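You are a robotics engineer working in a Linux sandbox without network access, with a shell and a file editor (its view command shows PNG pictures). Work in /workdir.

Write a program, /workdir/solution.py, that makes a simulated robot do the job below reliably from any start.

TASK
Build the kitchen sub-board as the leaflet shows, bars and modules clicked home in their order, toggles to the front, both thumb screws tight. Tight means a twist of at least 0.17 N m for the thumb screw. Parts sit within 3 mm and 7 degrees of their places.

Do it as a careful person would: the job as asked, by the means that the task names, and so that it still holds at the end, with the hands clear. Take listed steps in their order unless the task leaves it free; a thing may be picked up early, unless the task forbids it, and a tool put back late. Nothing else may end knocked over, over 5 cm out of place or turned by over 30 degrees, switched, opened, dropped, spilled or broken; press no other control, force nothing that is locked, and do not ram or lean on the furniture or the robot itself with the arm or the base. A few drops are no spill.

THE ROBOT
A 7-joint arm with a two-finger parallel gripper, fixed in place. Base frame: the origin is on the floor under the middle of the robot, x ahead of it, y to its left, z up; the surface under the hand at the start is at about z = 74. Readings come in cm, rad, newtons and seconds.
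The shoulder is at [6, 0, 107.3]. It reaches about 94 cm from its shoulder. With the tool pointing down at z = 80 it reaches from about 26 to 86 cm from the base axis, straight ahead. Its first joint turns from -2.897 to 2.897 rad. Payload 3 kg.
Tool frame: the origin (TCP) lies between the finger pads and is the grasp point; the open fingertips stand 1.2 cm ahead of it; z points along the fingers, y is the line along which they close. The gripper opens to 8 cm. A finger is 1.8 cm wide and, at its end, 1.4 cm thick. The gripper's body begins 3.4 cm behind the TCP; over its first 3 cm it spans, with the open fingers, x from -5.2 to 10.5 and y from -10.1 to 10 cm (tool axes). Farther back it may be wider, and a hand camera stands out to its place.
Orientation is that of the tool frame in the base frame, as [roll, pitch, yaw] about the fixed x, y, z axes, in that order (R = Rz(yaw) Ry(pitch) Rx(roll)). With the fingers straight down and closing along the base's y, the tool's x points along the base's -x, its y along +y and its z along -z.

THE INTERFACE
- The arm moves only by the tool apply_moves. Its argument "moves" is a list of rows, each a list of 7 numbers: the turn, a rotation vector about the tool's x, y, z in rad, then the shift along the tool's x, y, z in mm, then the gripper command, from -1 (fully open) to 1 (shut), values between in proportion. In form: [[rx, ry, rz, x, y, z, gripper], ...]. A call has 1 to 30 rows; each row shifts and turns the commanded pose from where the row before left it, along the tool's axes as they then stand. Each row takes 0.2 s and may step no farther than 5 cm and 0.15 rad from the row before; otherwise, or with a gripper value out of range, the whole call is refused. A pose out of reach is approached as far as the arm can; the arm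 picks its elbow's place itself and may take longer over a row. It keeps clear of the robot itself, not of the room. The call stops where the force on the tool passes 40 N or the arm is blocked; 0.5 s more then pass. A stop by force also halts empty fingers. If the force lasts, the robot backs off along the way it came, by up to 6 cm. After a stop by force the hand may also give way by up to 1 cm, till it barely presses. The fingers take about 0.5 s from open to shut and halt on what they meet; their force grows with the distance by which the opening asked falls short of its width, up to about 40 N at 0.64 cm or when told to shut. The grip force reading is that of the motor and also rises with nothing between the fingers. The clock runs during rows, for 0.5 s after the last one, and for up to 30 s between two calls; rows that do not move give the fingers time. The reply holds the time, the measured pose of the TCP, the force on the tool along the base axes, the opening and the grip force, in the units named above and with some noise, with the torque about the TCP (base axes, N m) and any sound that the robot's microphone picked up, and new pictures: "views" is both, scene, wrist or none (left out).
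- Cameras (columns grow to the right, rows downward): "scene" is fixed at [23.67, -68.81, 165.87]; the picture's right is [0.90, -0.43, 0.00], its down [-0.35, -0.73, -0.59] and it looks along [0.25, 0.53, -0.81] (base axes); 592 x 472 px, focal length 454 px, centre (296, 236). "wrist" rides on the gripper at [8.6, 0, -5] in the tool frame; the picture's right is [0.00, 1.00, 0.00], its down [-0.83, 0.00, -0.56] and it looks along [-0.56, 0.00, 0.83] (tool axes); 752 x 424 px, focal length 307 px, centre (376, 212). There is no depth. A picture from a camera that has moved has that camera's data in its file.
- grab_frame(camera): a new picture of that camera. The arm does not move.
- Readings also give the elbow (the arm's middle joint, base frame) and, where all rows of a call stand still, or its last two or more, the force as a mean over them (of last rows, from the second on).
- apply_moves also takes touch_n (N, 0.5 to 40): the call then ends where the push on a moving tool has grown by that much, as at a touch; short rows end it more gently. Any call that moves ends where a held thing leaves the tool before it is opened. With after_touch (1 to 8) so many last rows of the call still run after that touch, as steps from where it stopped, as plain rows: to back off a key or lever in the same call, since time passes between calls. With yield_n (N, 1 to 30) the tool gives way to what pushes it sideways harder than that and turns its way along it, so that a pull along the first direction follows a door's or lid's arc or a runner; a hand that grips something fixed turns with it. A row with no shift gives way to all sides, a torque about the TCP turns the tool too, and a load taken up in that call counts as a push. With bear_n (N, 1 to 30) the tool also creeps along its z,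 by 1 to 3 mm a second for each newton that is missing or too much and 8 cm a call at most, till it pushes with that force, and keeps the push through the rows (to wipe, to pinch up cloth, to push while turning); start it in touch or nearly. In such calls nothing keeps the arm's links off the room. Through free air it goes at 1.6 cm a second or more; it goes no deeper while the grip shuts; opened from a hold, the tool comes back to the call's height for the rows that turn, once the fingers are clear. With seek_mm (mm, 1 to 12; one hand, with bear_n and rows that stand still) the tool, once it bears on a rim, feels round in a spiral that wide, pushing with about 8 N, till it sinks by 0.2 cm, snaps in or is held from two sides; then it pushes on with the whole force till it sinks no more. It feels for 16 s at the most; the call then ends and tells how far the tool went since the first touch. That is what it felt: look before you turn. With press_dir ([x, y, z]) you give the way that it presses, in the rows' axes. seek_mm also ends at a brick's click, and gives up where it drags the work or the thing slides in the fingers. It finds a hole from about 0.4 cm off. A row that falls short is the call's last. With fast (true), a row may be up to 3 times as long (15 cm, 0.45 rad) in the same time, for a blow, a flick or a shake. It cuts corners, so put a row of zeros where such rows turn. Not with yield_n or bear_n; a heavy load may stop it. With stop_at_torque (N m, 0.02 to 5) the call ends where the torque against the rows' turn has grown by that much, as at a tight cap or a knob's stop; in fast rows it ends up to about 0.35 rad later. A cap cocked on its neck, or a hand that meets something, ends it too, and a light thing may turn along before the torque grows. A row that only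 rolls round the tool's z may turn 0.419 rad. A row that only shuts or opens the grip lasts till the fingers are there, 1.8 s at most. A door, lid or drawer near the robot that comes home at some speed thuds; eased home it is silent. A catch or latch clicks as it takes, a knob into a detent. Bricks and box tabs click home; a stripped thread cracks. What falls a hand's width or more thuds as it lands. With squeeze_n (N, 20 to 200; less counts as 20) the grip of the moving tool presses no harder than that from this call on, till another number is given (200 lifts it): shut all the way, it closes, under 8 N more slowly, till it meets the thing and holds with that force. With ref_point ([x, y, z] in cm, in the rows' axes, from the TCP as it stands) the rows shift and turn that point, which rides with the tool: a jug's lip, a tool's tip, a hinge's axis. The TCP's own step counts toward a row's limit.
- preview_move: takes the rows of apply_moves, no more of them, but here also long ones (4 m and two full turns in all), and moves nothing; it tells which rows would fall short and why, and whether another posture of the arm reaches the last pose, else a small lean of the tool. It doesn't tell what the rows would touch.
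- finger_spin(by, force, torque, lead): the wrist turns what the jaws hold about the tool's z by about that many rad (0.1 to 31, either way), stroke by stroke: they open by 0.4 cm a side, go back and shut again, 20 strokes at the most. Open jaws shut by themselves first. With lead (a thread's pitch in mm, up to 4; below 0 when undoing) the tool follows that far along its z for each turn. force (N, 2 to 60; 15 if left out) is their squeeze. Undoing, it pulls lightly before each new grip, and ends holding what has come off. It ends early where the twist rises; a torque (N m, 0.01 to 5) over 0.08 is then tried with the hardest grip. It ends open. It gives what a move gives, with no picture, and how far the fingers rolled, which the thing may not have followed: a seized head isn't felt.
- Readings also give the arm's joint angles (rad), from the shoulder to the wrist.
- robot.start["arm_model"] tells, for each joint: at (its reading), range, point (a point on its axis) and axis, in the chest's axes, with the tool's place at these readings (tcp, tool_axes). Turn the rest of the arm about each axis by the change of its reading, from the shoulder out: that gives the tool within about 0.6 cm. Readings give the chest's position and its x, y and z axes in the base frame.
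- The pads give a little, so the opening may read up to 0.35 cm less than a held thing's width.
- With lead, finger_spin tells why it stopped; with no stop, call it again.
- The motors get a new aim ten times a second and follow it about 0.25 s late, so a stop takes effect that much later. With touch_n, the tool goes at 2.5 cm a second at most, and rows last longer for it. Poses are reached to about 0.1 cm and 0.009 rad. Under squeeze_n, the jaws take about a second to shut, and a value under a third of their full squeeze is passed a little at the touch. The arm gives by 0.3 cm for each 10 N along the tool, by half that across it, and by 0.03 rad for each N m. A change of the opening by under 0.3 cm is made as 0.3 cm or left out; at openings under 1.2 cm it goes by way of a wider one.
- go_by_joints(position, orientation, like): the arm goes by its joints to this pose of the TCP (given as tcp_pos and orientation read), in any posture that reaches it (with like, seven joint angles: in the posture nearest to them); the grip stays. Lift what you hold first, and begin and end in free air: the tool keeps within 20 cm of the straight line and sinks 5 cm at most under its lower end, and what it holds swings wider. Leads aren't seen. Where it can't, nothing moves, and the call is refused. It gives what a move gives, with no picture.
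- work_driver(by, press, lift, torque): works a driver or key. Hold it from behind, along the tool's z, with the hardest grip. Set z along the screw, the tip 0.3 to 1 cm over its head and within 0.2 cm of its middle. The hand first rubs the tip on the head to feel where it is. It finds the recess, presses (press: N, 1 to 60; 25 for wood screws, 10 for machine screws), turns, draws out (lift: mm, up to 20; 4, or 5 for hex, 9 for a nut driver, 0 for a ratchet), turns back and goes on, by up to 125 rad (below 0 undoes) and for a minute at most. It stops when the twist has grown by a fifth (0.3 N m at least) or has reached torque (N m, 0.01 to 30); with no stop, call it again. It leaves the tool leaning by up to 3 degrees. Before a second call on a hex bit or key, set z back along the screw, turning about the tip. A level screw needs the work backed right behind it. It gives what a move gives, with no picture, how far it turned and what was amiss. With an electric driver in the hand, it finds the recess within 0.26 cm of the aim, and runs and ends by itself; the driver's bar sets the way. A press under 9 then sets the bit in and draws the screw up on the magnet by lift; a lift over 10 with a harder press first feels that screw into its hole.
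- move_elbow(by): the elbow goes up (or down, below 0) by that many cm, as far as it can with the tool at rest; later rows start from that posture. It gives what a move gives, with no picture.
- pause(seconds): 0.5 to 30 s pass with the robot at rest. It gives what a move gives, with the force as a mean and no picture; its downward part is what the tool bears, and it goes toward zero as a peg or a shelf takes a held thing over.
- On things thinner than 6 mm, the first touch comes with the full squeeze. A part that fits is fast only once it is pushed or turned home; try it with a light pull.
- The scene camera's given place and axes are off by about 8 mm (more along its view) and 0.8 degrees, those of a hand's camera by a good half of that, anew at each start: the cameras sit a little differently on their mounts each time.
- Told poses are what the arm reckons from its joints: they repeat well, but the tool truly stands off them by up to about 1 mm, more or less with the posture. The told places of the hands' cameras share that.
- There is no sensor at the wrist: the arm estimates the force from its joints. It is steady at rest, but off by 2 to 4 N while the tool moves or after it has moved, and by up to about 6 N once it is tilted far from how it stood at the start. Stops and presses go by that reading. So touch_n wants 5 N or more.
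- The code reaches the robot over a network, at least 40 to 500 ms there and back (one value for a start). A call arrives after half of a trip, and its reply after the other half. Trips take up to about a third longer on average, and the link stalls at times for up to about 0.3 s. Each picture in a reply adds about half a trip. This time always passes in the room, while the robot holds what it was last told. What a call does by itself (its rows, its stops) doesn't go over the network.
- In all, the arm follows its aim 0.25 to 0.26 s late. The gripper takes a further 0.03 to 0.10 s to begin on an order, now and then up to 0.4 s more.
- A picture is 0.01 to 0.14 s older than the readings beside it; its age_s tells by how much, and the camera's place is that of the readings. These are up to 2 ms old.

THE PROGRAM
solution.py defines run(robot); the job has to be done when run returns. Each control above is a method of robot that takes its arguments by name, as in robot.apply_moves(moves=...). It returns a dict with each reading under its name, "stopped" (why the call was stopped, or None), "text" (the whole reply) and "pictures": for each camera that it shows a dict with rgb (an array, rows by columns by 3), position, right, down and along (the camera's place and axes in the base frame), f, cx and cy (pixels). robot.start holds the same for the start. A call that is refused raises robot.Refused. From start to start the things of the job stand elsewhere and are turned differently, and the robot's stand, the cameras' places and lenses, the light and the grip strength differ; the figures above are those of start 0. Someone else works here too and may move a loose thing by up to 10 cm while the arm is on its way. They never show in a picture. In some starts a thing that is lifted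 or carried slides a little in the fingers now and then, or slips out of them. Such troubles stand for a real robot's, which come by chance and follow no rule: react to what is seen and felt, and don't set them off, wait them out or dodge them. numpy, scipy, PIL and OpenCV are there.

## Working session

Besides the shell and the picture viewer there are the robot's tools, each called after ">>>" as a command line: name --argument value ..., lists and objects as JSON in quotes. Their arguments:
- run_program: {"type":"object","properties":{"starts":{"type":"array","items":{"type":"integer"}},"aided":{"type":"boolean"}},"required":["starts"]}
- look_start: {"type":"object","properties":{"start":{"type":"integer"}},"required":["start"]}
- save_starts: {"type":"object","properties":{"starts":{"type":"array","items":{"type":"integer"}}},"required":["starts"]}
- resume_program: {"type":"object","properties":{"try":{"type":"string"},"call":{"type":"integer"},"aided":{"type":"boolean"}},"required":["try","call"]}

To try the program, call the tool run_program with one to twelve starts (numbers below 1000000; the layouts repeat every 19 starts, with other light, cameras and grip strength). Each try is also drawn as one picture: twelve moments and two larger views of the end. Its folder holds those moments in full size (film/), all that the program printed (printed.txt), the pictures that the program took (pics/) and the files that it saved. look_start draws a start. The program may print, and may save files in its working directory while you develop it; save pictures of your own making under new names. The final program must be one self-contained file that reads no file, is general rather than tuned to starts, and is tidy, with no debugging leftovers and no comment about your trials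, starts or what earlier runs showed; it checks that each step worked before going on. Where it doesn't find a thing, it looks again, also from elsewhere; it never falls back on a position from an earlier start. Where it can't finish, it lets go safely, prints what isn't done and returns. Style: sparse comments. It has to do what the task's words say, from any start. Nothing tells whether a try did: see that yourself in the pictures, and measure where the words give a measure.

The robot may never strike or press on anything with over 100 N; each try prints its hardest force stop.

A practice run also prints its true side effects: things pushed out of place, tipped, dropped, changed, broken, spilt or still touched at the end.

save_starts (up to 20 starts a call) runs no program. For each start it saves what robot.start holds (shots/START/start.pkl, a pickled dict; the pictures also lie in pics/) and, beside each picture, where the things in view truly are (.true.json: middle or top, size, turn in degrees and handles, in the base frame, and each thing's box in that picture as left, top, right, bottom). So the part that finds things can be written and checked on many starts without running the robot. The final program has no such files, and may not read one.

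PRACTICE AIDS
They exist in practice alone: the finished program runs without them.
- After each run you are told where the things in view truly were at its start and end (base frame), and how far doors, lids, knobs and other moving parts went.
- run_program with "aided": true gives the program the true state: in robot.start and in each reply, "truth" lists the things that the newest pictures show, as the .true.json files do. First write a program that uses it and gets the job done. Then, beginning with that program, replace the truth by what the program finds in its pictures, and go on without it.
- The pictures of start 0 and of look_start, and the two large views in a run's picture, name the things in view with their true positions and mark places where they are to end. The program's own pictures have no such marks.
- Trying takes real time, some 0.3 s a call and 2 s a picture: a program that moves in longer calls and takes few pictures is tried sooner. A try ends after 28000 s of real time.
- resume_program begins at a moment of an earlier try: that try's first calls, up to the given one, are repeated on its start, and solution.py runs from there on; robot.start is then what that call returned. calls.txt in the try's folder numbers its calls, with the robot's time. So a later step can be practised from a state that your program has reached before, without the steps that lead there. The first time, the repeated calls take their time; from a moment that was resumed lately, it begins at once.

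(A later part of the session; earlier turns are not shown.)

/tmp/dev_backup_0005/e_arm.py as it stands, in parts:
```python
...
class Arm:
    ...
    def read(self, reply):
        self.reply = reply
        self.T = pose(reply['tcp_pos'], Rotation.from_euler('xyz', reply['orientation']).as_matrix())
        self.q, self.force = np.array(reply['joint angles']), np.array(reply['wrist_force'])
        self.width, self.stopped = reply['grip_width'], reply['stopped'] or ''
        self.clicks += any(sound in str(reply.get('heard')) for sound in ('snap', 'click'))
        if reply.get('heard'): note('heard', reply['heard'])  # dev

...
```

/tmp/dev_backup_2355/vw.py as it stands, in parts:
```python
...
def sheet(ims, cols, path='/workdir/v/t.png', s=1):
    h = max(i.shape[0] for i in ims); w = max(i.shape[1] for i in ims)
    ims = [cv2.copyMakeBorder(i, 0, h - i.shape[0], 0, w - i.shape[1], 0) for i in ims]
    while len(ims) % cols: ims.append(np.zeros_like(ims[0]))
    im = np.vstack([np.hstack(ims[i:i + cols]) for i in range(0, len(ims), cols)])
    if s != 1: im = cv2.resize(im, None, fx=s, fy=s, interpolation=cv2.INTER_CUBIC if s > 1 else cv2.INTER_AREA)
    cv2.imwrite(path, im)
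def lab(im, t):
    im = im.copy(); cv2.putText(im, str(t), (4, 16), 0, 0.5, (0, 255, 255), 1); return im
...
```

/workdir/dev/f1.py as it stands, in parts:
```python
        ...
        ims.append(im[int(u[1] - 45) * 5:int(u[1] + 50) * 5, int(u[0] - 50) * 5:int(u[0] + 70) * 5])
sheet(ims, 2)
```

>>> run_program --starts '[108,109,110,111,112]'

```text
start 108: the program ran to its end; ended at 1922 s after 737 calls; force stops 0; side effects: none; picture: runs/050_start108/film.png
truly, at the start (base frame, cm): cable grommet middle [42.3, -10.8, 75.2], turned -147.0 degrees; cable grommet middle [47.1, -17.0, 75.2], turned 78.0 degrees; cable grommet middle [34.1, 0.8, 75.2], turned -95.0 degrees; cable grommet middle [35.9, -40.9, 75.2], turned -108.0 degrees; board cover middle [70.9, -28.7, 75.9], turned -9.0 degrees; ten amp breaker middle [61.7, 17.9, 77.7], turned -86.0 degrees; twenty amp breaker middle [57.4, 25.2, 77.7], turned -97.0 degrees; sixteen amp breaker middle [57.3, 29.2, 77.7], turned -88.0 degrees; thirty-two amp breaker middle [55.7, 38.9, 77.7], turned -77.0 degrees; blank module middle [71.1, 37.1, 74.9], turned -87.0 degrees; sixteen amp breaker middle [71.1, 45.0, 77.7], turned -82.0 degrees; twenty amp breaker middle [49.4, 19.2, 77.7], turned -92.0 degrees; main switch module middle [41.0, 25.0, 77.7], turned -89.0 degrees; safety switch module middle [45.4, 34.6, 77.7], turned -95.0 degrees; surge arrester carrier middle [38.0, 51.7, 74.9], turned -1.0 degrees; surge cartridge middle [45.7, 46.0, 74.9], turned 124.0 degrees
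truly, at the end (base frame, cm): cable grommet middle [45.4, 5.5, 76.9], turned 90.0 degrees; cable grommet middle [45.4, -5.5, 76.9], turned 90.0 degrees; board cover middle [53.5, 0.0, 80.1], turned 90.0 degrees; ten amp breaker middle [53.5, -8.1, 79.6], turned -90.0 degrees; twenty amp breaker middle [53.5, -4.5, 79.6], turned -90.0 degrees; sixteen amp breaker middle [53.5, -2.7, 79.6], turned -90.0 degrees; thirty-two amp breaker middle [53.5, 0.9, 79.6], turned -90.0 degrees; blank module middle [53.5, -9.9, 79.2], turned -90.0 degrees; sixteen amp breaker middle [53.5, -6.3, 79.6], turned -90.0 degrees; twenty amp breaker middle [53.5, -0.9, 79.6], turned -90.0 degrees; main switch module middle [53.5, 9.0, 79.6], turned -90.0 degrees; safety switch module middle [53.5, 5.4, 79.6], turned -90.0 degrees; surge cartridge middle [53.5, 2.7, 80.7], turned -90.0 degrees; thumb screw middle [59.7, -12.0, 80.8], turned -40.0 degrees; thumb screw middle [47.3, 12.0, 80.8], turned 164.0 degrees; leaflet middle [87.1, 7.8, 87.3], turned -106.0 degrees
The sub-board is built.

start 109: the program ran to its end; ended at 2270 s after 903 calls; force stops 0; side effects: none; picture: runs/050_start109/film.png
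truly, at the start (base frame, cm): cable grommet middle [43.1, -6.3, 75.2], turned 27.0 degrees; cable grommet middle [45.3, -37.9, 75.2], turned -93.0 degrees; cable grommet middle [39.0, -18.5, 75.2], turned -18.0 degrees; cable grommet middle [39.4, -11.3, 75.2], turned 96.0 degrees; board cover middle [65.1, -35.5, 75.9], turned -96.0 degrees; ten amp breaker middle [74.9, 21.1, 77.7], turned -57.0 degrees; twenty amp breaker middle [65.1, 25.4, 77.7], turned -73.0 degrees; sixteen amp breaker middle [75.8, 28.4, 77.7], turned -120.0 degrees; thirty-two amp breaker middle [77.2, 37.5, 77.7], turned -123.0 degrees; blank module middle [64.9, 37.7, 74.9], turned -107.0 degrees; sixteen amp breaker middle [78.7, 47.9, 77.7], turned -62.0 degrees; twenty amp breaker middle [50.4, 24.8, 77.7], turned -81.0 degrees; main switch module middle [51.4, 32.2, 75.8], turned -95.0 degrees; safety switch module middle [54.1, 40.6, 77.7], turned -92.0 degrees; surge arrester carrier middle [63.9, 56.9, 74.9], turned -104.0 degrees; surge cartridge middle [52.0, 48.3, 74.9], turned 0.0 degrees
truly, at the end (base frame, cm): cable grommet middle [50.4, -0.5, 76.9], turned -90.0 degrees; cable grommet middle [50.4, 10.5, 76.9], turned -90.0 degrees; board cover middle [58.6, 5.0, 80.1], turned 90.0 degrees; ten amp breaker middle [58.5, -3.1, 79.6], turned -90.0 degrees; twenty amp breaker middle [58.5, 0.5, 79.6], turned -90.0 degrees; sixteen amp breaker middle [58.5, 2.3, 79.6], turned -90.0 degrees; thirty-two amp breaker middle [58.5, 5.9, 79.6], turned -90.0 degrees; blank module middle [58.5, -4.9, 79.2], turned -90.0 degrees; sixteen amp breaker middle [58.5, -1.3, 79.6], turned -90.0 degrees; twenty amp breaker middle [58.5, 4.1, 79.6], turned -90.0 degrees; main switch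 module middle [58.5, 14.0, 79.6], turned -90.0 degrees; safety switch module middle [58.5, 10.4, 79.6], turned -90.0 degrees; surge cartridge middle [58.5, 7.7, 80.7], turned -91.0 degrees; thumb screw middle [64.7, -7.0, 80.8], turned 109.0 degrees; thumb screw middle [52.3, 17.0, 80.8], turned 132.0 degrees; leaflet middle [93.0, 7.1, 87.3], turned -90.0 degrees
Looking again (grommet): it slipped out of the fingers.
Looking again (earth bar): the earth bar is not between the fingers.
Looking again (32 A breaker): it slipped out of the fingers.
Looking again (32 A breaker): it slipped out of the fingers.
The sub-board is built.

start 110: the program ran to its end; ended at 1742 s after 742 calls; force stops 0; side effects: none; picture: runs/050_start110/film.png
truly, at the start (base frame, cm): cable grommet middle [42.3, 25.0, 75.2], turned -97.0 degrees; cable grommet middle [51.0, 15.5, 75.2], turned -108.0 degrees; cable grommet middle [60.6, 5.9, 75.2], turned 12.0 degrees; cable grommet middle [67.6, 1.9, 75.2], turned -55.0 degrees; board cover middle [76.9, 16.3, 75.9], turned 128.0 degrees; ten amp breaker middle [53.6, 58.8, 77.7], turned -25.0 degrees; twenty amp breaker middle [30.2, 53.6, 77.7], turned -51.0 degrees; sixteen amp breaker middle [49.0, 65.2, 77.7], turned -55.0 degrees; thirty-two amp breaker middle [43.3, 65.3, 77.7], turned -46.0 degrees; blank module middle [20.9, 73.5, 74.9], turned 71.0 degrees; sixteen amp breaker middle [35.1, 64.2, 77.7], turned -60.0 degrees; twenty amp breaker middle [38.9, 54.5, 77.7], turned -43.0 degrees; main switch module middle [28.6, 39.5, 77.7], turned -48.0 degrees; safety switch module middle [24.8, 57.2, 77.7], turned -38.0 degrees; surge arrester carrier middle [15.6, 61.4, 74.9], turned -135.0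 degrees; surge cartridge middle [28.8, 67.2, 74.9], turned -44.0 degrees
truly, at the end (base frame, cm): cable grommet middle [42.4, 36.0, 76.9], turned -45.0 degrees; cable grommet middle [50.1, 28.2, 76.9], turned -45.0 degrees; board cover middle [51.9, 37.9, 80.1], turned -45.0 degrees; ten amp breaker middle [57.7, 32.1, 79.6], turned -45.0 degrees; twenty amp breaker middle [55.1, 34.7, 79.6], turned -45.0 degrees; sixteen amp breaker middle [53.9, 35.9, 79.6], turned -45.0 degrees; thirty-two amp breaker middle [51.3, 38.5, 79.6], turned -45.0 degrees; blank module middle [59.0, 30.8, 79.2], turned -45.0 degrees; sixteen amp breaker middle [56.4, 33.4, 79.6], turned -45.0 degrees; twenty amp breaker middle [52.6, 37.2, 79.6], turned -45.0 degrees; main switch module middle [45.6, 44.2, 79.6], turned -45.0 degrees; safety switch module middle [48.1, 41.7, 79.6], turned -45.0 degrees; surge cartridge middle [50.1, 39.7, 80.7], turned -44.0 degrees; thumb screw middle [39.1, 41.9, 80.8], turned -177.0 degrees; thumb screw middle [64.8, 33.7, 80.8], turned -3.0 degrees; leaflet middle [75.2, 63.3, 87.3], turned -41.0 degrees
The sub-board is built.

start 111: the program ran to its end; ended at 1924 s after 739 calls; force stops 0; side effects: none; picture: runs/050_start111/film.png
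truly, at the start (base frame, cm): cable grommet middle [39.5, 23.3, 75.2], turned -107.0 degrees; cable grommet middle [64.6, 43.2, 75.2], turned -2.0 degrees; cable grommet middle [58.0, 21.0, 75.2], turned 42.0 degrees; cable grommet middle [62.6, 4.2, 75.2], turned 41.0 degrees; board cover middle [83.8, 24.7, 75.9], turned 42.0 degrees; ten amp breaker middle [34.8, 54.6, 77.7], turned -33.0 degrees; twenty amp breaker middle [36.4, 64.5, 77.7], turned -39.0 degrees; sixteen amp breaker middle [28.0, 62.0, 77.7], turned -42.0 degrees; thirty-two amp breaker middle [33.7, 75.8, 77.7], turned -28.0 degrees; blank module middle [25.9, 77.1, 77.3], turned -13.0 degrees; sixteen amp breaker middle [18.2, 78.2, 77.7], turned -43.0 degrees; twenty amp breaker middle [24.8, 42.0, 77.7], turned -35.0 degrees; main switch module middle [24.1, 51.9, 77.7], turned -41.0 degrees; safety switch module middle [14.1, 62.8, 75.8], turned -110.0 degrees; surge arrester carrier middle [43.7, 61.6, 74.9], turned -59.0 degrees; surge cartridge middle [31.4, 31.5, 74.9], turned 21.0 degrees
truly, at the end (base frame, cm): cable grommet middle [35.3, 36.0, 76.9], turned -45.0 degrees; cable grommet middle [43.0, 28.2, 76.9], turned 135.0 degrees; board cover middle [44.9, 37.9, 80.1], turned 135.0 degrees; ten amp breaker middle [50.6, 32.1, 79.6], turned -45.0 degrees; twenty amp breaker middle [48.1, 34.7, 79.6], turned -45.0 degrees; sixteen amp breaker middle [46.8, 35.9, 79.6], turned -45.0 degrees; thirty-two amp breaker middle [44.3, 38.5, 79.6], turned -45.0 degrees; blank module middle [51.9, 30.8, 79.2], turned -45.0 degrees; sixteen amp breaker middle [49.3, 33.4, 79.6], turned -45.0 degrees; twenty amp breaker middle [45.5, 37.2, 79.6], turned -45.0 degrees; main switch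 module middle [38.5, 44.2, 79.6], turned -45.0 degrees; safety switch module middle [41.1, 41.7, 79.6], turned -45.0 degrees; surge cartridge middle [43.0, 39.7, 80.7], turned -45.0 degrees; thumb screw middle [57.8, 33.7, 80.8], turned -99.0 degrees; thumb screw middle [32.0, 41.9, 80.8], turned -123.0 degrees; leaflet middle [65.7, 64.9, 87.3], turned -39.0 degrees
The sub-board is built.

start 112: the program ran to its end; ended at 1779 s after 713 calls; force stops 1, the hardest at 40 N; side effects: none; picture: runs/050_start112/film.png
truly, at the start (base frame, cm): cable grommet middle [70.2, -2.9, 75.2], turned -135.0 degrees; cable grommet middle [48.7, 8.2, 75.2], turned 56.0 degrees; cable grommet middle [61.1, 35.9, 75.2], turned 120.0 degrees; cable grommet middle [64.9, 2.8, 75.2], turned -91.0 degrees; board cover middle [76.2, 16.3, 75.9], turned 132.0 degrees; ten amp breaker middle [31.3, 52.0, 77.7], turned -51.0 degrees; twenty amp breaker middle [37.7, 59.8, 77.7], turned -26.0 degrees; sixteen amp breaker middle [24.9, 53.4, 77.7], turned -30.0 degrees; thirty-two amp breaker middle [32.1, 65.0, 77.7], turned -72.0 degrees; blank module middle [21.6, 69.4, 77.3], turned -73.0 degrees; sixteen amp breaker middle [11.3, 72.4, 77.7], turned -72.0 degrees; twenty amp breaker middle [22.9, 30.1, 77.7], turned -32.0 degrees; main switch module middle [13.4, 42.4, 77.7], turned -52.0 degrees; safety switch module middle [9.7, 54.3, 77.7], turned -72.0 degrees; surge arrester carrier middle [1.9, 66.6, 74.9], turned 116.0 degrees; surge cartridge middle [52.3, 49.7, 74.9], turned -147.0 degrees
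truly, at the end (base frame, cm): cable grommet middle [31.7, 32.5, 76.9], turned 135.0 degrees; cable grommet middle [39.5, 24.6, 76.9], turned -45.0 degrees; board cover middle [41.4, 34.3, 80.1], turned -45.0 degrees; ten amp breaker middle [47.1, 28.6, 79.6], turned -45.0 degrees; twenty amp breaker middle [44.5, 31.1, 79.6], turned -45.0 degrees; sixteen amp breaker middle [43.3, 32.4, 79.6], turned -45.0 degrees; thirty-two amp breaker middle [40.7, 34.9, 79.6], turned -45.0 degrees; blank module middle [48.4, 27.3, 79.2], turned -45.0 degrees; sixteen amp breaker middle [45.8, 29.8, 79.6], turned -45.0 degrees; twenty amp breaker middle [42.0, 33.7, 79.6], turned -45.0 degrees; main switch module middle [35.0, 40.7, 79.6], turned -45.0 degrees; safety switch module middle [37.5, 38.1, 79.6], turned -45.0 degrees; surge cartridge middle [39.5, 36.2, 80.7], turned -45.0 degrees; thumb screw middle [54.2, 30.2, 80.8], turned -171.0 degrees; thumb screw middle [28.5, 38.4, 80.8], turned -150.0 degrees; leaflet middle [72.6, 52.8, 87.3], turned -45.0 degrees
Looking again (neutral bar): the neutral bar does not come with the fingers.
The sub-board is built.
```

>>> run_program --starts '[113,114,115,116]'

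```text
start 113: the program ran to its end; ended at 1976 s after 817 calls; force stops 0; side effects: none; picture: runs/051_start113/film.png
truly, at the start (base frame, cm): cable grommet middle [37.6, 19.1, 75.2], turned -122.0 degrees; cable grommet middle [60.6, -1.1, 75.2], turned 40.0 degrees; board cover middle [72.9, 7.5, 75.9], turned 130.0 degrees; ten amp breaker middle [39.7, 50.3, 77.7], turned -60.0 degrees; twenty amp breaker middle [35.4, 53.6, 77.7], turned -39.0 degrees; sixteen amp breaker middle [31.1, 55.6, 77.7], turned -51.0 degrees; thirty-two amp breaker middle [22.5, 57.6, 77.7], turned -48.0 degrees; blank module middle [36.5, 71.1, 74.9], turned 89.0 degrees; sixteen amp breaker middle [21.1, 73.9, 77.7], turned -63.0 degrees; twenty amp breaker middle [22.7, 37.6, 77.7], turned -85.0 degrees; main switch module middle [21.0, 48.0, 77.7], turned -62.0 degrees; safety switch module middle [12.4, 52.2, 77.7], turned -17.0 degrees; surge cartridge middle [9.6, 71.9, 74.9], turned 7.0 degrees; neutral bar middle [50.8, 3.5, 75.2], turned -35.0 degrees; earth bar middle [54.8, 8.5, 75.2], turned -48.0 degrees; thumb screw middle [12.3, 36.5, 75.3], turned -49.0 degrees
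truly, at the end (base frame, cm): cable grommet middle [35.3, 28.9, 76.9], turned -45.0 degrees; cable grommet middle [43.1, 21.1, 76.9], turned 135.0 degrees; board cover middle [44.9, 30.8, 80.1], turned 135.0 degrees; ten amp breaker middle [50.6, 25.0, 79.6], turned -45.0 degrees; twenty amp breaker middle [48.1, 27.6, 79.6], turned -45.0 degrees; sixteen amp breaker middle [46.8, 28.9, 79.6], turned -45.0 degrees; thirty-two amp breaker middle [44.3, 31.4, 79.6], turned -45.0 degrees; blank module middle [51.9, 23.8, 79.2], turned -45.0 degrees; sixteen amp breaker middle [49.4, 26.3, 79.6], turned -45.0 degrees; twenty amp breaker middle [45.5, 30.1, 79.6], turned -45.0 degrees; main switch module middle [38.5, 37.1, 79.6], turned -45.0 degrees; safety switch module middle [41.1, 34.6, 79.6], turned -45.0 degrees; surge arrester carrier middle [43.0, 32.7, 78.1], turned -45.0 degrees; surge cartridge middle [43.0, 32.6, 80.7], turned -45.0 degrees; thumb screw middle [32.0, 34.9, 80.8], turned 113.0 degrees; thumb screw middle [57.8, 26.7, 80.8], turned 170.0 degrees
Looking again (surge cartridge): it slipped out of the fingers.
Looking again (blank module): the blank module does not come with the fingers.
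The sub-board is built.

start 114: the program ran to its end; ended at 1926 s after 802 calls; force stops 1, the hardest at 40 N; side effects: none; picture: runs/051_start114/film.png
truly, at the start (base frame, cm): cable grommet middle [42.9, -13.9, 75.2], turned 99.0 degrees; cable grommet middle [36.4, -13.1, 75.2], turned 98.0 degrees; cable grommet middle [41.1, -49.1, 75.2], turned -131.0 degrees; cable grommet middle [33.3, -20.1, 75.2], turned 97.0 degrees; board cover middle [57.9, -42.5, 75.9], turned -99.0 degrees; ten amp breaker middle [61.0, 8.9, 77.7], turned -98.0 degrees; twenty amp breaker middle [59.0, 15.4, 77.7], turned -95.0 degrees; sixteen amp breaker middle [59.8, 20.0, 77.7], turned -93.0 degrees; thirty-two amp breaker middle [69.6, 20.0, 77.7], turned -111.0 degrees; blank module middle [56.2, 29.4, 74.9], turned 93.0 degrees; sixteen amp breaker middle [62.6, 37.8, 77.7], turned -59.0 degrees; twenty amp breaker middle [48.5, 10.1, 77.7], turned -79.0 degrees; main switch module middle [44.7, 15.3, 77.7], turned -87.0 degrees; safety switch module middle [46.1, 22.8, 77.7], turned -89.0 degrees; surge arrester carrier middle [36.9, -2.0, 74.9], turned 95.0 degrees; surge cartridge middle [75.2, 8.2, 74.9], turned -48.0 degrees
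truly, at the end (base frame, cm): cable grommet middle [45.3, -4.5, 76.9], turned -90.0 degrees; cable grommet middle [45.4, -15.5, 76.9], turned 90.0 degrees; board cover middle [53.5, -10.0, 80.1], turned -90.0 degrees; ten amp breaker middle [53.5, -18.1, 79.6], turned -90.0 degrees; twenty amp breaker middle [53.5, -14.5, 79.6], turned -90.0 degrees; sixteen amp breaker middle [53.5, -12.7, 79.6], turned -90.0 degrees; thirty-two amp breaker middle [53.5, -9.1, 79.6], turned -90.0 degrees; blank module middle [53.5, -19.9, 79.2], turned -90.0 degrees; sixteen amp breaker middle [53.5, -16.3, 79.6], turned -90.0 degrees; twenty amp breaker middle [53.5, -10.9, 79.6], turned -90.0 degrees; main switch module middle [53.5, -1.0, 79.6], turned -90.0 degrees; safety switch module middle [53.5, -4.6, 79.6], turned -90.0 degrees; surge cartridge middle [53.5, -7.4, 80.7], turned -90.0 degrees; thumb screw middle [59.7, -22.0, 80.8], turned 162.0 degrees; thumb screw middle [47.3, 2.0, 80.8], turned -155.0 degrees; leaflet middle [83.2, -20.8, 87.3], turned -80.0 degrees
Looking again (surge cartridge): it slipped out of the fingers.
Looking again (surge cartridge): it slipped out of the fingers.
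The sub-board is built.

start 115: the program ran to its end; ended at 1764 s after 699 calls; force stops 0; side effects: none; picture: runs/051_start115/film.png
truly, at the start (base frame, cm): cable grommet middle [34.0, 24.4, 75.2], turned -37.0 degrees; cable grommet middle [47.7, 6.6, 75.2], turned 110.0 degrees; cable grommet middle [29.5, 27.2, 75.2], turned -1.0 degrees; cable grommet middle [61.0, -0.3, 75.2], turned -163.0 degrees; board cover middle [76.4, 17.0, 75.9], turned 50.0 degrees; ten amp breaker middle [38.0, 63.7, 77.7], turned -76.0 degrees; twenty amp breaker middle [26.3, 62.3, 77.7], turned -53.0 degrees; sixteen amp breaker middle [35.0, 68.9, 77.7], turned -52.0 degrees; thirty-two amp breaker middle [28.6, 75.9, 77.7], turned -64.0 degrees; blank module middle [18.1, 75.7, 77.3], turned -68.0 degrees; sixteen amp breaker middle [12.3, 80.0, 77.7], turned -37.0 degrees; twenty amp breaker middle [17.2, 47.0, 77.7], turned -40.0 degrees; main switch module middle [16.9, 54.1, 77.7], turned -44.0 degrees; safety switch module middle [13.8, 61.7, 75.8], turned -41.0 degrees; surge arrester carrier middle [-3.4, 64.3, 74.9], turned 124.0 degrees; surge cartridge middle [27.8, 34.3, 74.9], turned 45.0 degrees
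truly, at the end (base frame, cm): cable grommet middle [39.5, 31.7, 76.9], turned -45.0 degrees; cable grommet middle [31.7, 39.5, 76.9], turned 135.0 degrees; board cover middle [41.3, 41.4, 80.1], turned 135.0 degrees; ten amp breaker middle [47.1, 35.6, 79.6], turned -45.0 degrees; twenty amp breaker middle [44.5, 38.2, 79.6], turned -45.0 degrees; sixteen amp breaker middle [43.3, 39.5, 79.6], turned -45.0 degrees; thirty-two amp breaker middle [40.7, 42.0, 79.6], turned -45.0 degrees; blank module middle [48.4, 34.4, 79.2], turned -45.0 degrees; sixteen amp breaker middle [45.8, 36.9, 79.6], turned -45.0 degrees; twenty amp breaker middle [42.0, 40.7, 79.6], turned -45.0 degrees; main switch module middle [35.0, 47.7, 79.6], turned -45.0 degrees; safety switch module middle [37.5, 45.2, 79.6], turned -45.0 degrees; surge cartridge middle [39.5, 43.3, 80.7], turned -45.0 degrees; thumb screw middle [54.2, 37.3, 80.8], turned 2.0 degrees; thumb screw middle [28.5, 45.5, 80.8], turned -168.0 degrees; leaflet middle [65.3, 65.8, 87.3], turned -38.0 degrees
Looking again (20 A breaker): it slipped out of the fingers.
The sub-board is built.

start 116: the program ran to its end; ended at 1856 s after 675 calls; force stops 0; side effects: none; picture: runs/051_start116/film.png
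truly, at the start (base frame, cm): cable grommet middle [70.4, 12.6, 75.2], turned -171.0 degrees; cable grommet middle [75.1, 0.0, 75.2], turned 165.0 degrees; cable grommet middle [33.8, 33.5, 75.2], turned 17.0 degrees; cable grommet middle [63.3, 48.0, 75.2], turned -13.0 degrees; board cover middle [82.4, 28.1, 75.9], turned 45.0 degrees; ten amp breaker middle [41.1, 59.9, 77.7], turned -44.0 degrees; twenty amp breaker middle [36.4, 62.4, 77.7], turned -46.0 degrees; sixteen amp breaker middle [34.2, 66.2, 77.7], turned -56.0 degrees; thirty-two amp breaker middle [32.7, 72.8, 77.7], turned -26.0 degrees; blank module middle [26.5, 77.1, 77.3], turned -45.0 degrees; sixteen amp breaker middle [20.2, 76.3, 77.7], turned -37.0 degrees; twenty amp breaker middle [32.9, 52.2, 77.7], turned -37.0 degrees; main switch module middle [21.0, 57.0, 77.7], turned -45.0 degrees; safety switch module middle [18.1, 64.8, 77.7], turned -64.0 degrees; surge arrester carrier middle [8.7, 74.9, 74.9], turned 99.0 degrees; surge cartridge middle [25.9, 45.3, 74.9], turned -165.0 degrees
truly, at the end (base frame, cm): cable grommet middle [38.8, 39.5, 76.9], turned 135.0 degrees; board cover middle [48.4, 41.5, 80.1], turned 135.0 degrees; ten amp breaker middle [54.2, 35.6, 79.6], turned -45.0 degrees; twenty amp breaker middle [51.6, 38.2, 79.6], turned -45.0 degrees; sixteen amp breaker middle [50.3, 39.5, 79.6], turned -45.0 degrees; thirty-two amp breaker middle [47.8, 42.0, 79.6], turned -45.0 degrees; blank module middle [55.4, 34.4, 79.2], turned -45.0 degrees; sixteen amp breaker middle [52.9, 36.9, 79.6], turned -45.0 degrees; twenty amp breaker middle [49.1, 40.7, 79.6], turned -45.0 degrees; main switch module middle [42.1, 47.7, 79.6], turned -45.0 degrees; safety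 switch module middle [44.6, 45.2, 79.6], turned -45.0 degrees; surge cartridge middle [46.5, 43.3, 80.7], turned -45.0 degrees; thumb screw middle [61.3, 37.3, 80.8], turned -23.0 degrees; thumb screw middle [35.6, 45.5, 80.8], turned -30.0 degrees; leaflet middle [66.6, 72.0, 87.3], turned -59.0 degrees
The sub-board is built.
```

```bash
cd /workdir; cd dev
python - <<'E'
import re
s=open('v10.py').read()
s=s.replace("107:(48.4,48.5)}","107:(48.4,48.5),108:(53.5,0),109:(58.5,5),110:(51.9,37.9),111:(44.9,37.9),112:(41.4,34.3),113:(44.9,30.8),114:(53.5,-10),115:(41.3,41.4),116:(48.4,41.5)}").replace("04[89]_start","0[45]?_start").replace("fx=1.4, fy=1.4","fx=1.1, fy=1.1").replace("sheet(ims, 2)","sheet(ims, 3)")
open('v10.py','w').write(s)
E
python v10.py 108 109 110 111 112 113 114 115 116; cp ../v/t.png ../v/t1.png
python - <<'E'
import glob, cv2
from vw import sheet, lab
ims=[]
for s in range(98,117):
    f=sorted(glob.glob('/workdir/runs/0[45]?_start%d/film/*.png'%s))[-1]
    im=cv2.imread(f); ims.append(lab(cv2.resize(im,(370,295),interpolation=cv2.INTER_AREA),s))
sheet(ims,4)
E
cd ..; cat runs/0[45]?_start{98,99,10?,11?}/printed.txt | grep -c 'slipped out'; grep -l 'slipped out' runs/0[45]?_start{98,99,10?,11?}/printed.txt | wc -l; cat runs/0[45]?_start{98,99,10?,11?}/printed.txt | grep -v 'slipped out' | sort | uniq -c
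```

```text
20
9
      1 Looking again (20 A breaker): the 20 A breaker has slid in the fingers.
      1 Looking again (blank module): the blank module does not come with the fingers.
      1 Looking again (earth bar): the earth bar does not come with the fingers.
      1 Looking again (earth bar): the earth bar is not between the fingers.
      1 Looking again (grommet): the grommet does not go in.
      1 Looking again (neutral bar): the neutral bar does not come with the fingers.
      1 Looking again (neutral bar): the neutral bar is not where it was.
      1 Looking again (surge carrier): the surge carrier does not come with the fingers.
      1 Looking again (surge carrier): the surge carrier is not where it was.
      1 Looking again (surge carrier): the thumb screw has been moved.
     19 The sub-board is built.
```

```bash
cd /workdir; cmp solution.py runs/051_start116/solution.py && echo identical; wc -l solution.py; grep -n '^import\|^from' solution.py; grep -n -i 'open(\|pickle\|truth\|# dev\|note(\|keep(\|imwrite\|np.load\|np.save\|time.sleep' solution.py; echo ---; grep -n '#' solution.py | grep -v -- '-----' | cut -c1-150; echo ---; grep -n 'print(' solution.py
```

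```text
identical
2476 solution.py
2:import collections
3:import contextlib
4:import functools
5:import heapq
6:import itertools
8:import cv2
9:import numpy as np
10:from scipy import ndimage
11:from scipy.spatial import KDTree
12:from scipy.spatial.transform import Rotation
---
189:# Each part's frame: origin under its middle, x along the rail, y to the back, z up.
329:# How a part goes in: the height at which it enters its guides, the height that shows it is in them, how far it keeps
330:# off its neighbour till then, the push (N) while it is held, the most that the hand may lean, whether it clicks,
331:# where the fingertips can press it home, and the least merit that it has in a picture once it is there.
372:# Colour, then mean and spread of red over blue, green excess and brightness (logs, from the table's own).
1003:        # Its head fits either way up; the stem tells which is right.
1427:    # A screw stands only in a hole.
1700:            # Under the fingertips a thing lags behind, so they go farther where there is room.
1713:        # A thing that is slid against a wall of the case turns square to it.
1728:# Where the camera looks in the case's frame (x, y), from which side and how steeply (degrees), and from how far.
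2001:        # What is unaccounted for may stand on top of other things.
2180:        # A grommet shows too little to better the first measure, unless it has slid.
2339:            # On any but its lower edge it stands proud.
---
559:    def footprint(self, shape, T):
823:            taken = taken | plan.footprint(shape, T)
2451:                print('Looking again (%s): %s.' % (step.kind.name, trouble))
2473:        print('Stopped: %s.' % trouble)
2476:    print('Not done: %s.' % ', '.join(left) if left else 'The sub-board is built.')
```

View /workdir/v/t1.png

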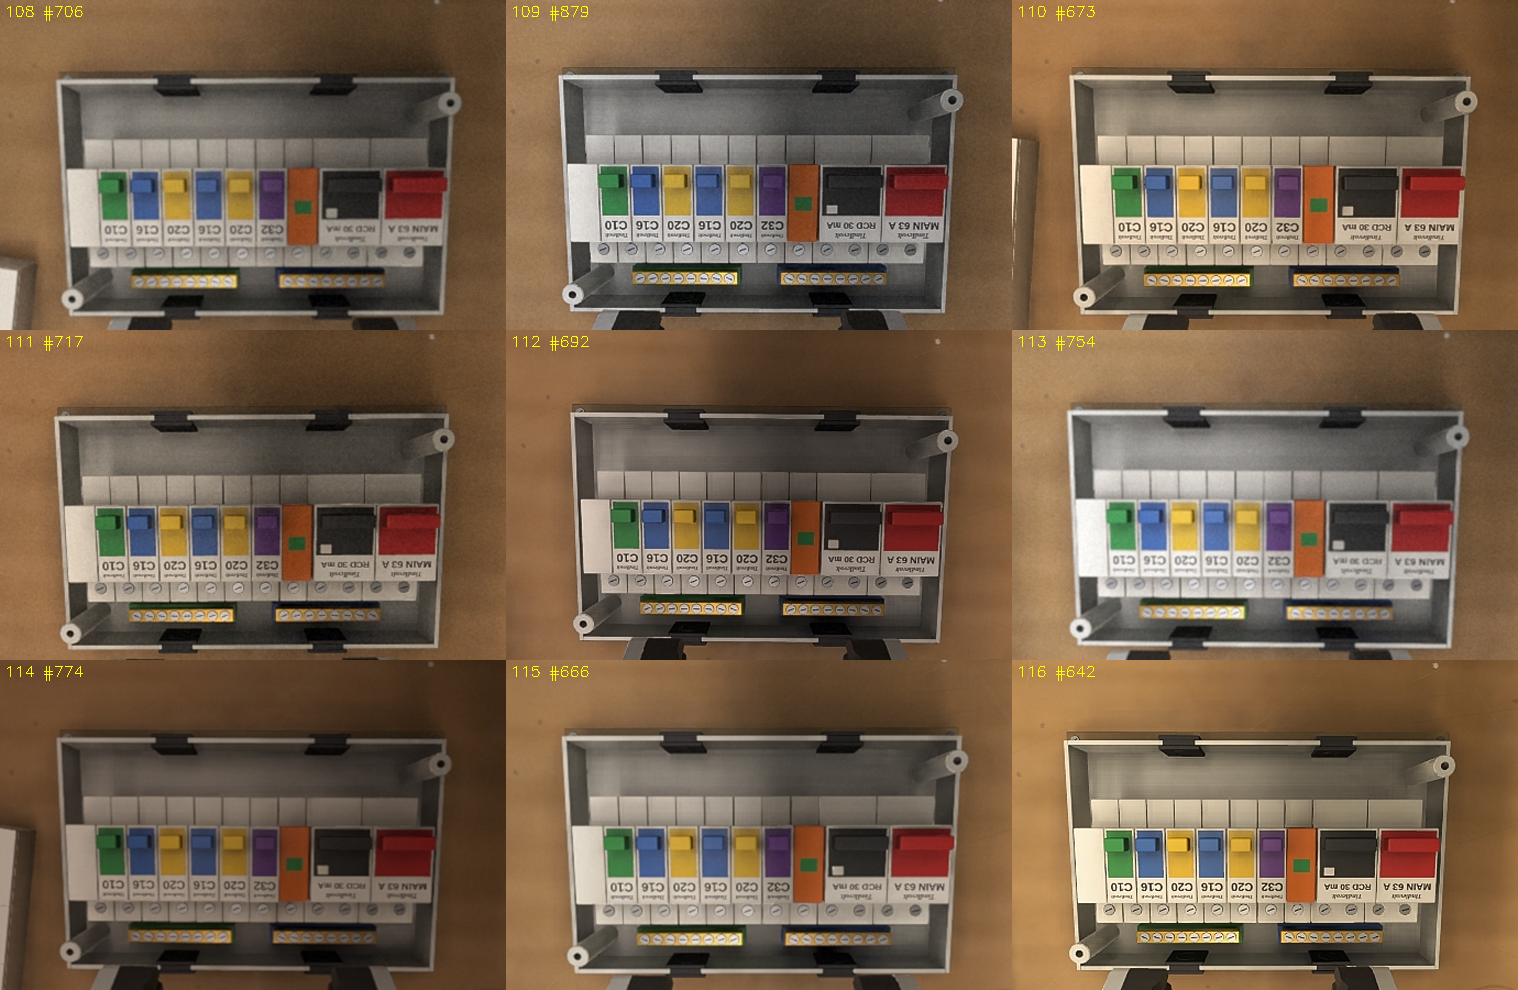

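View /workdir/v/t.png

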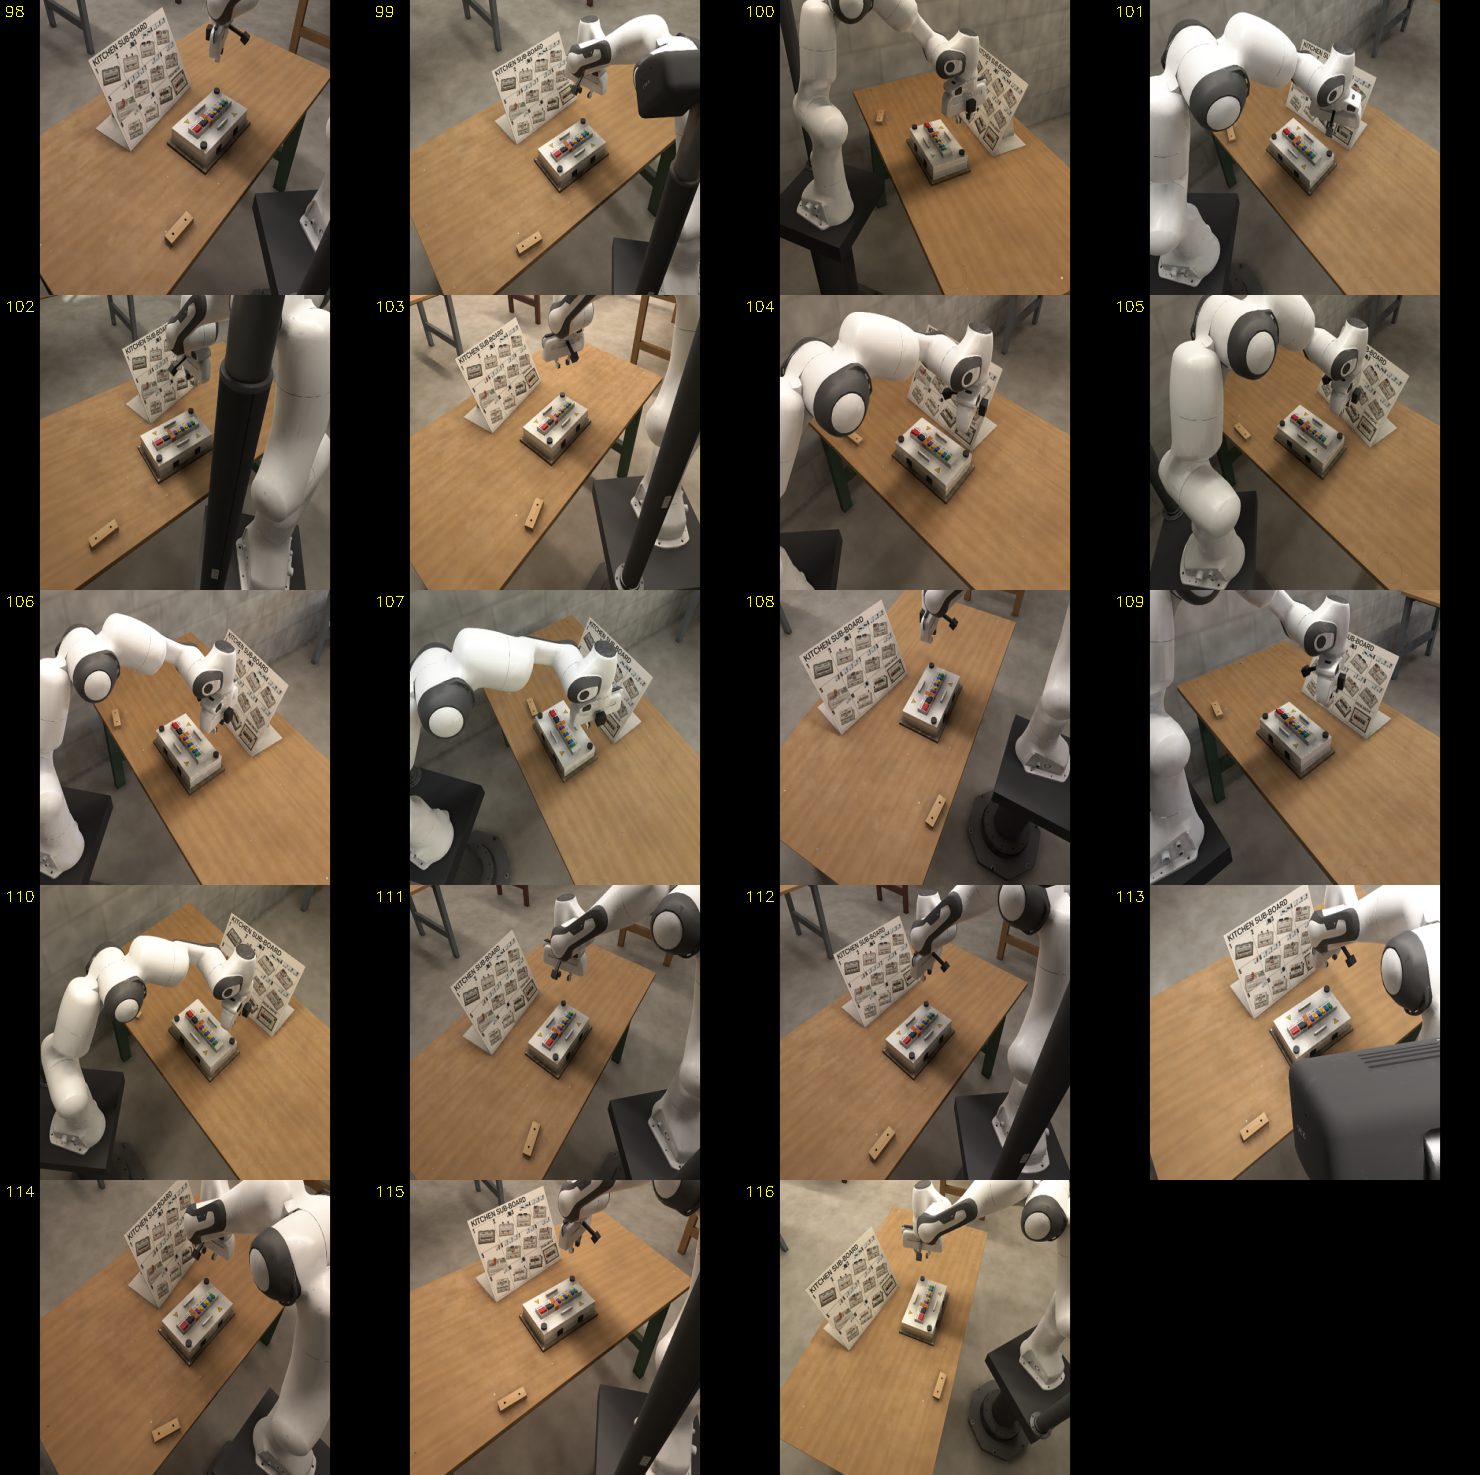

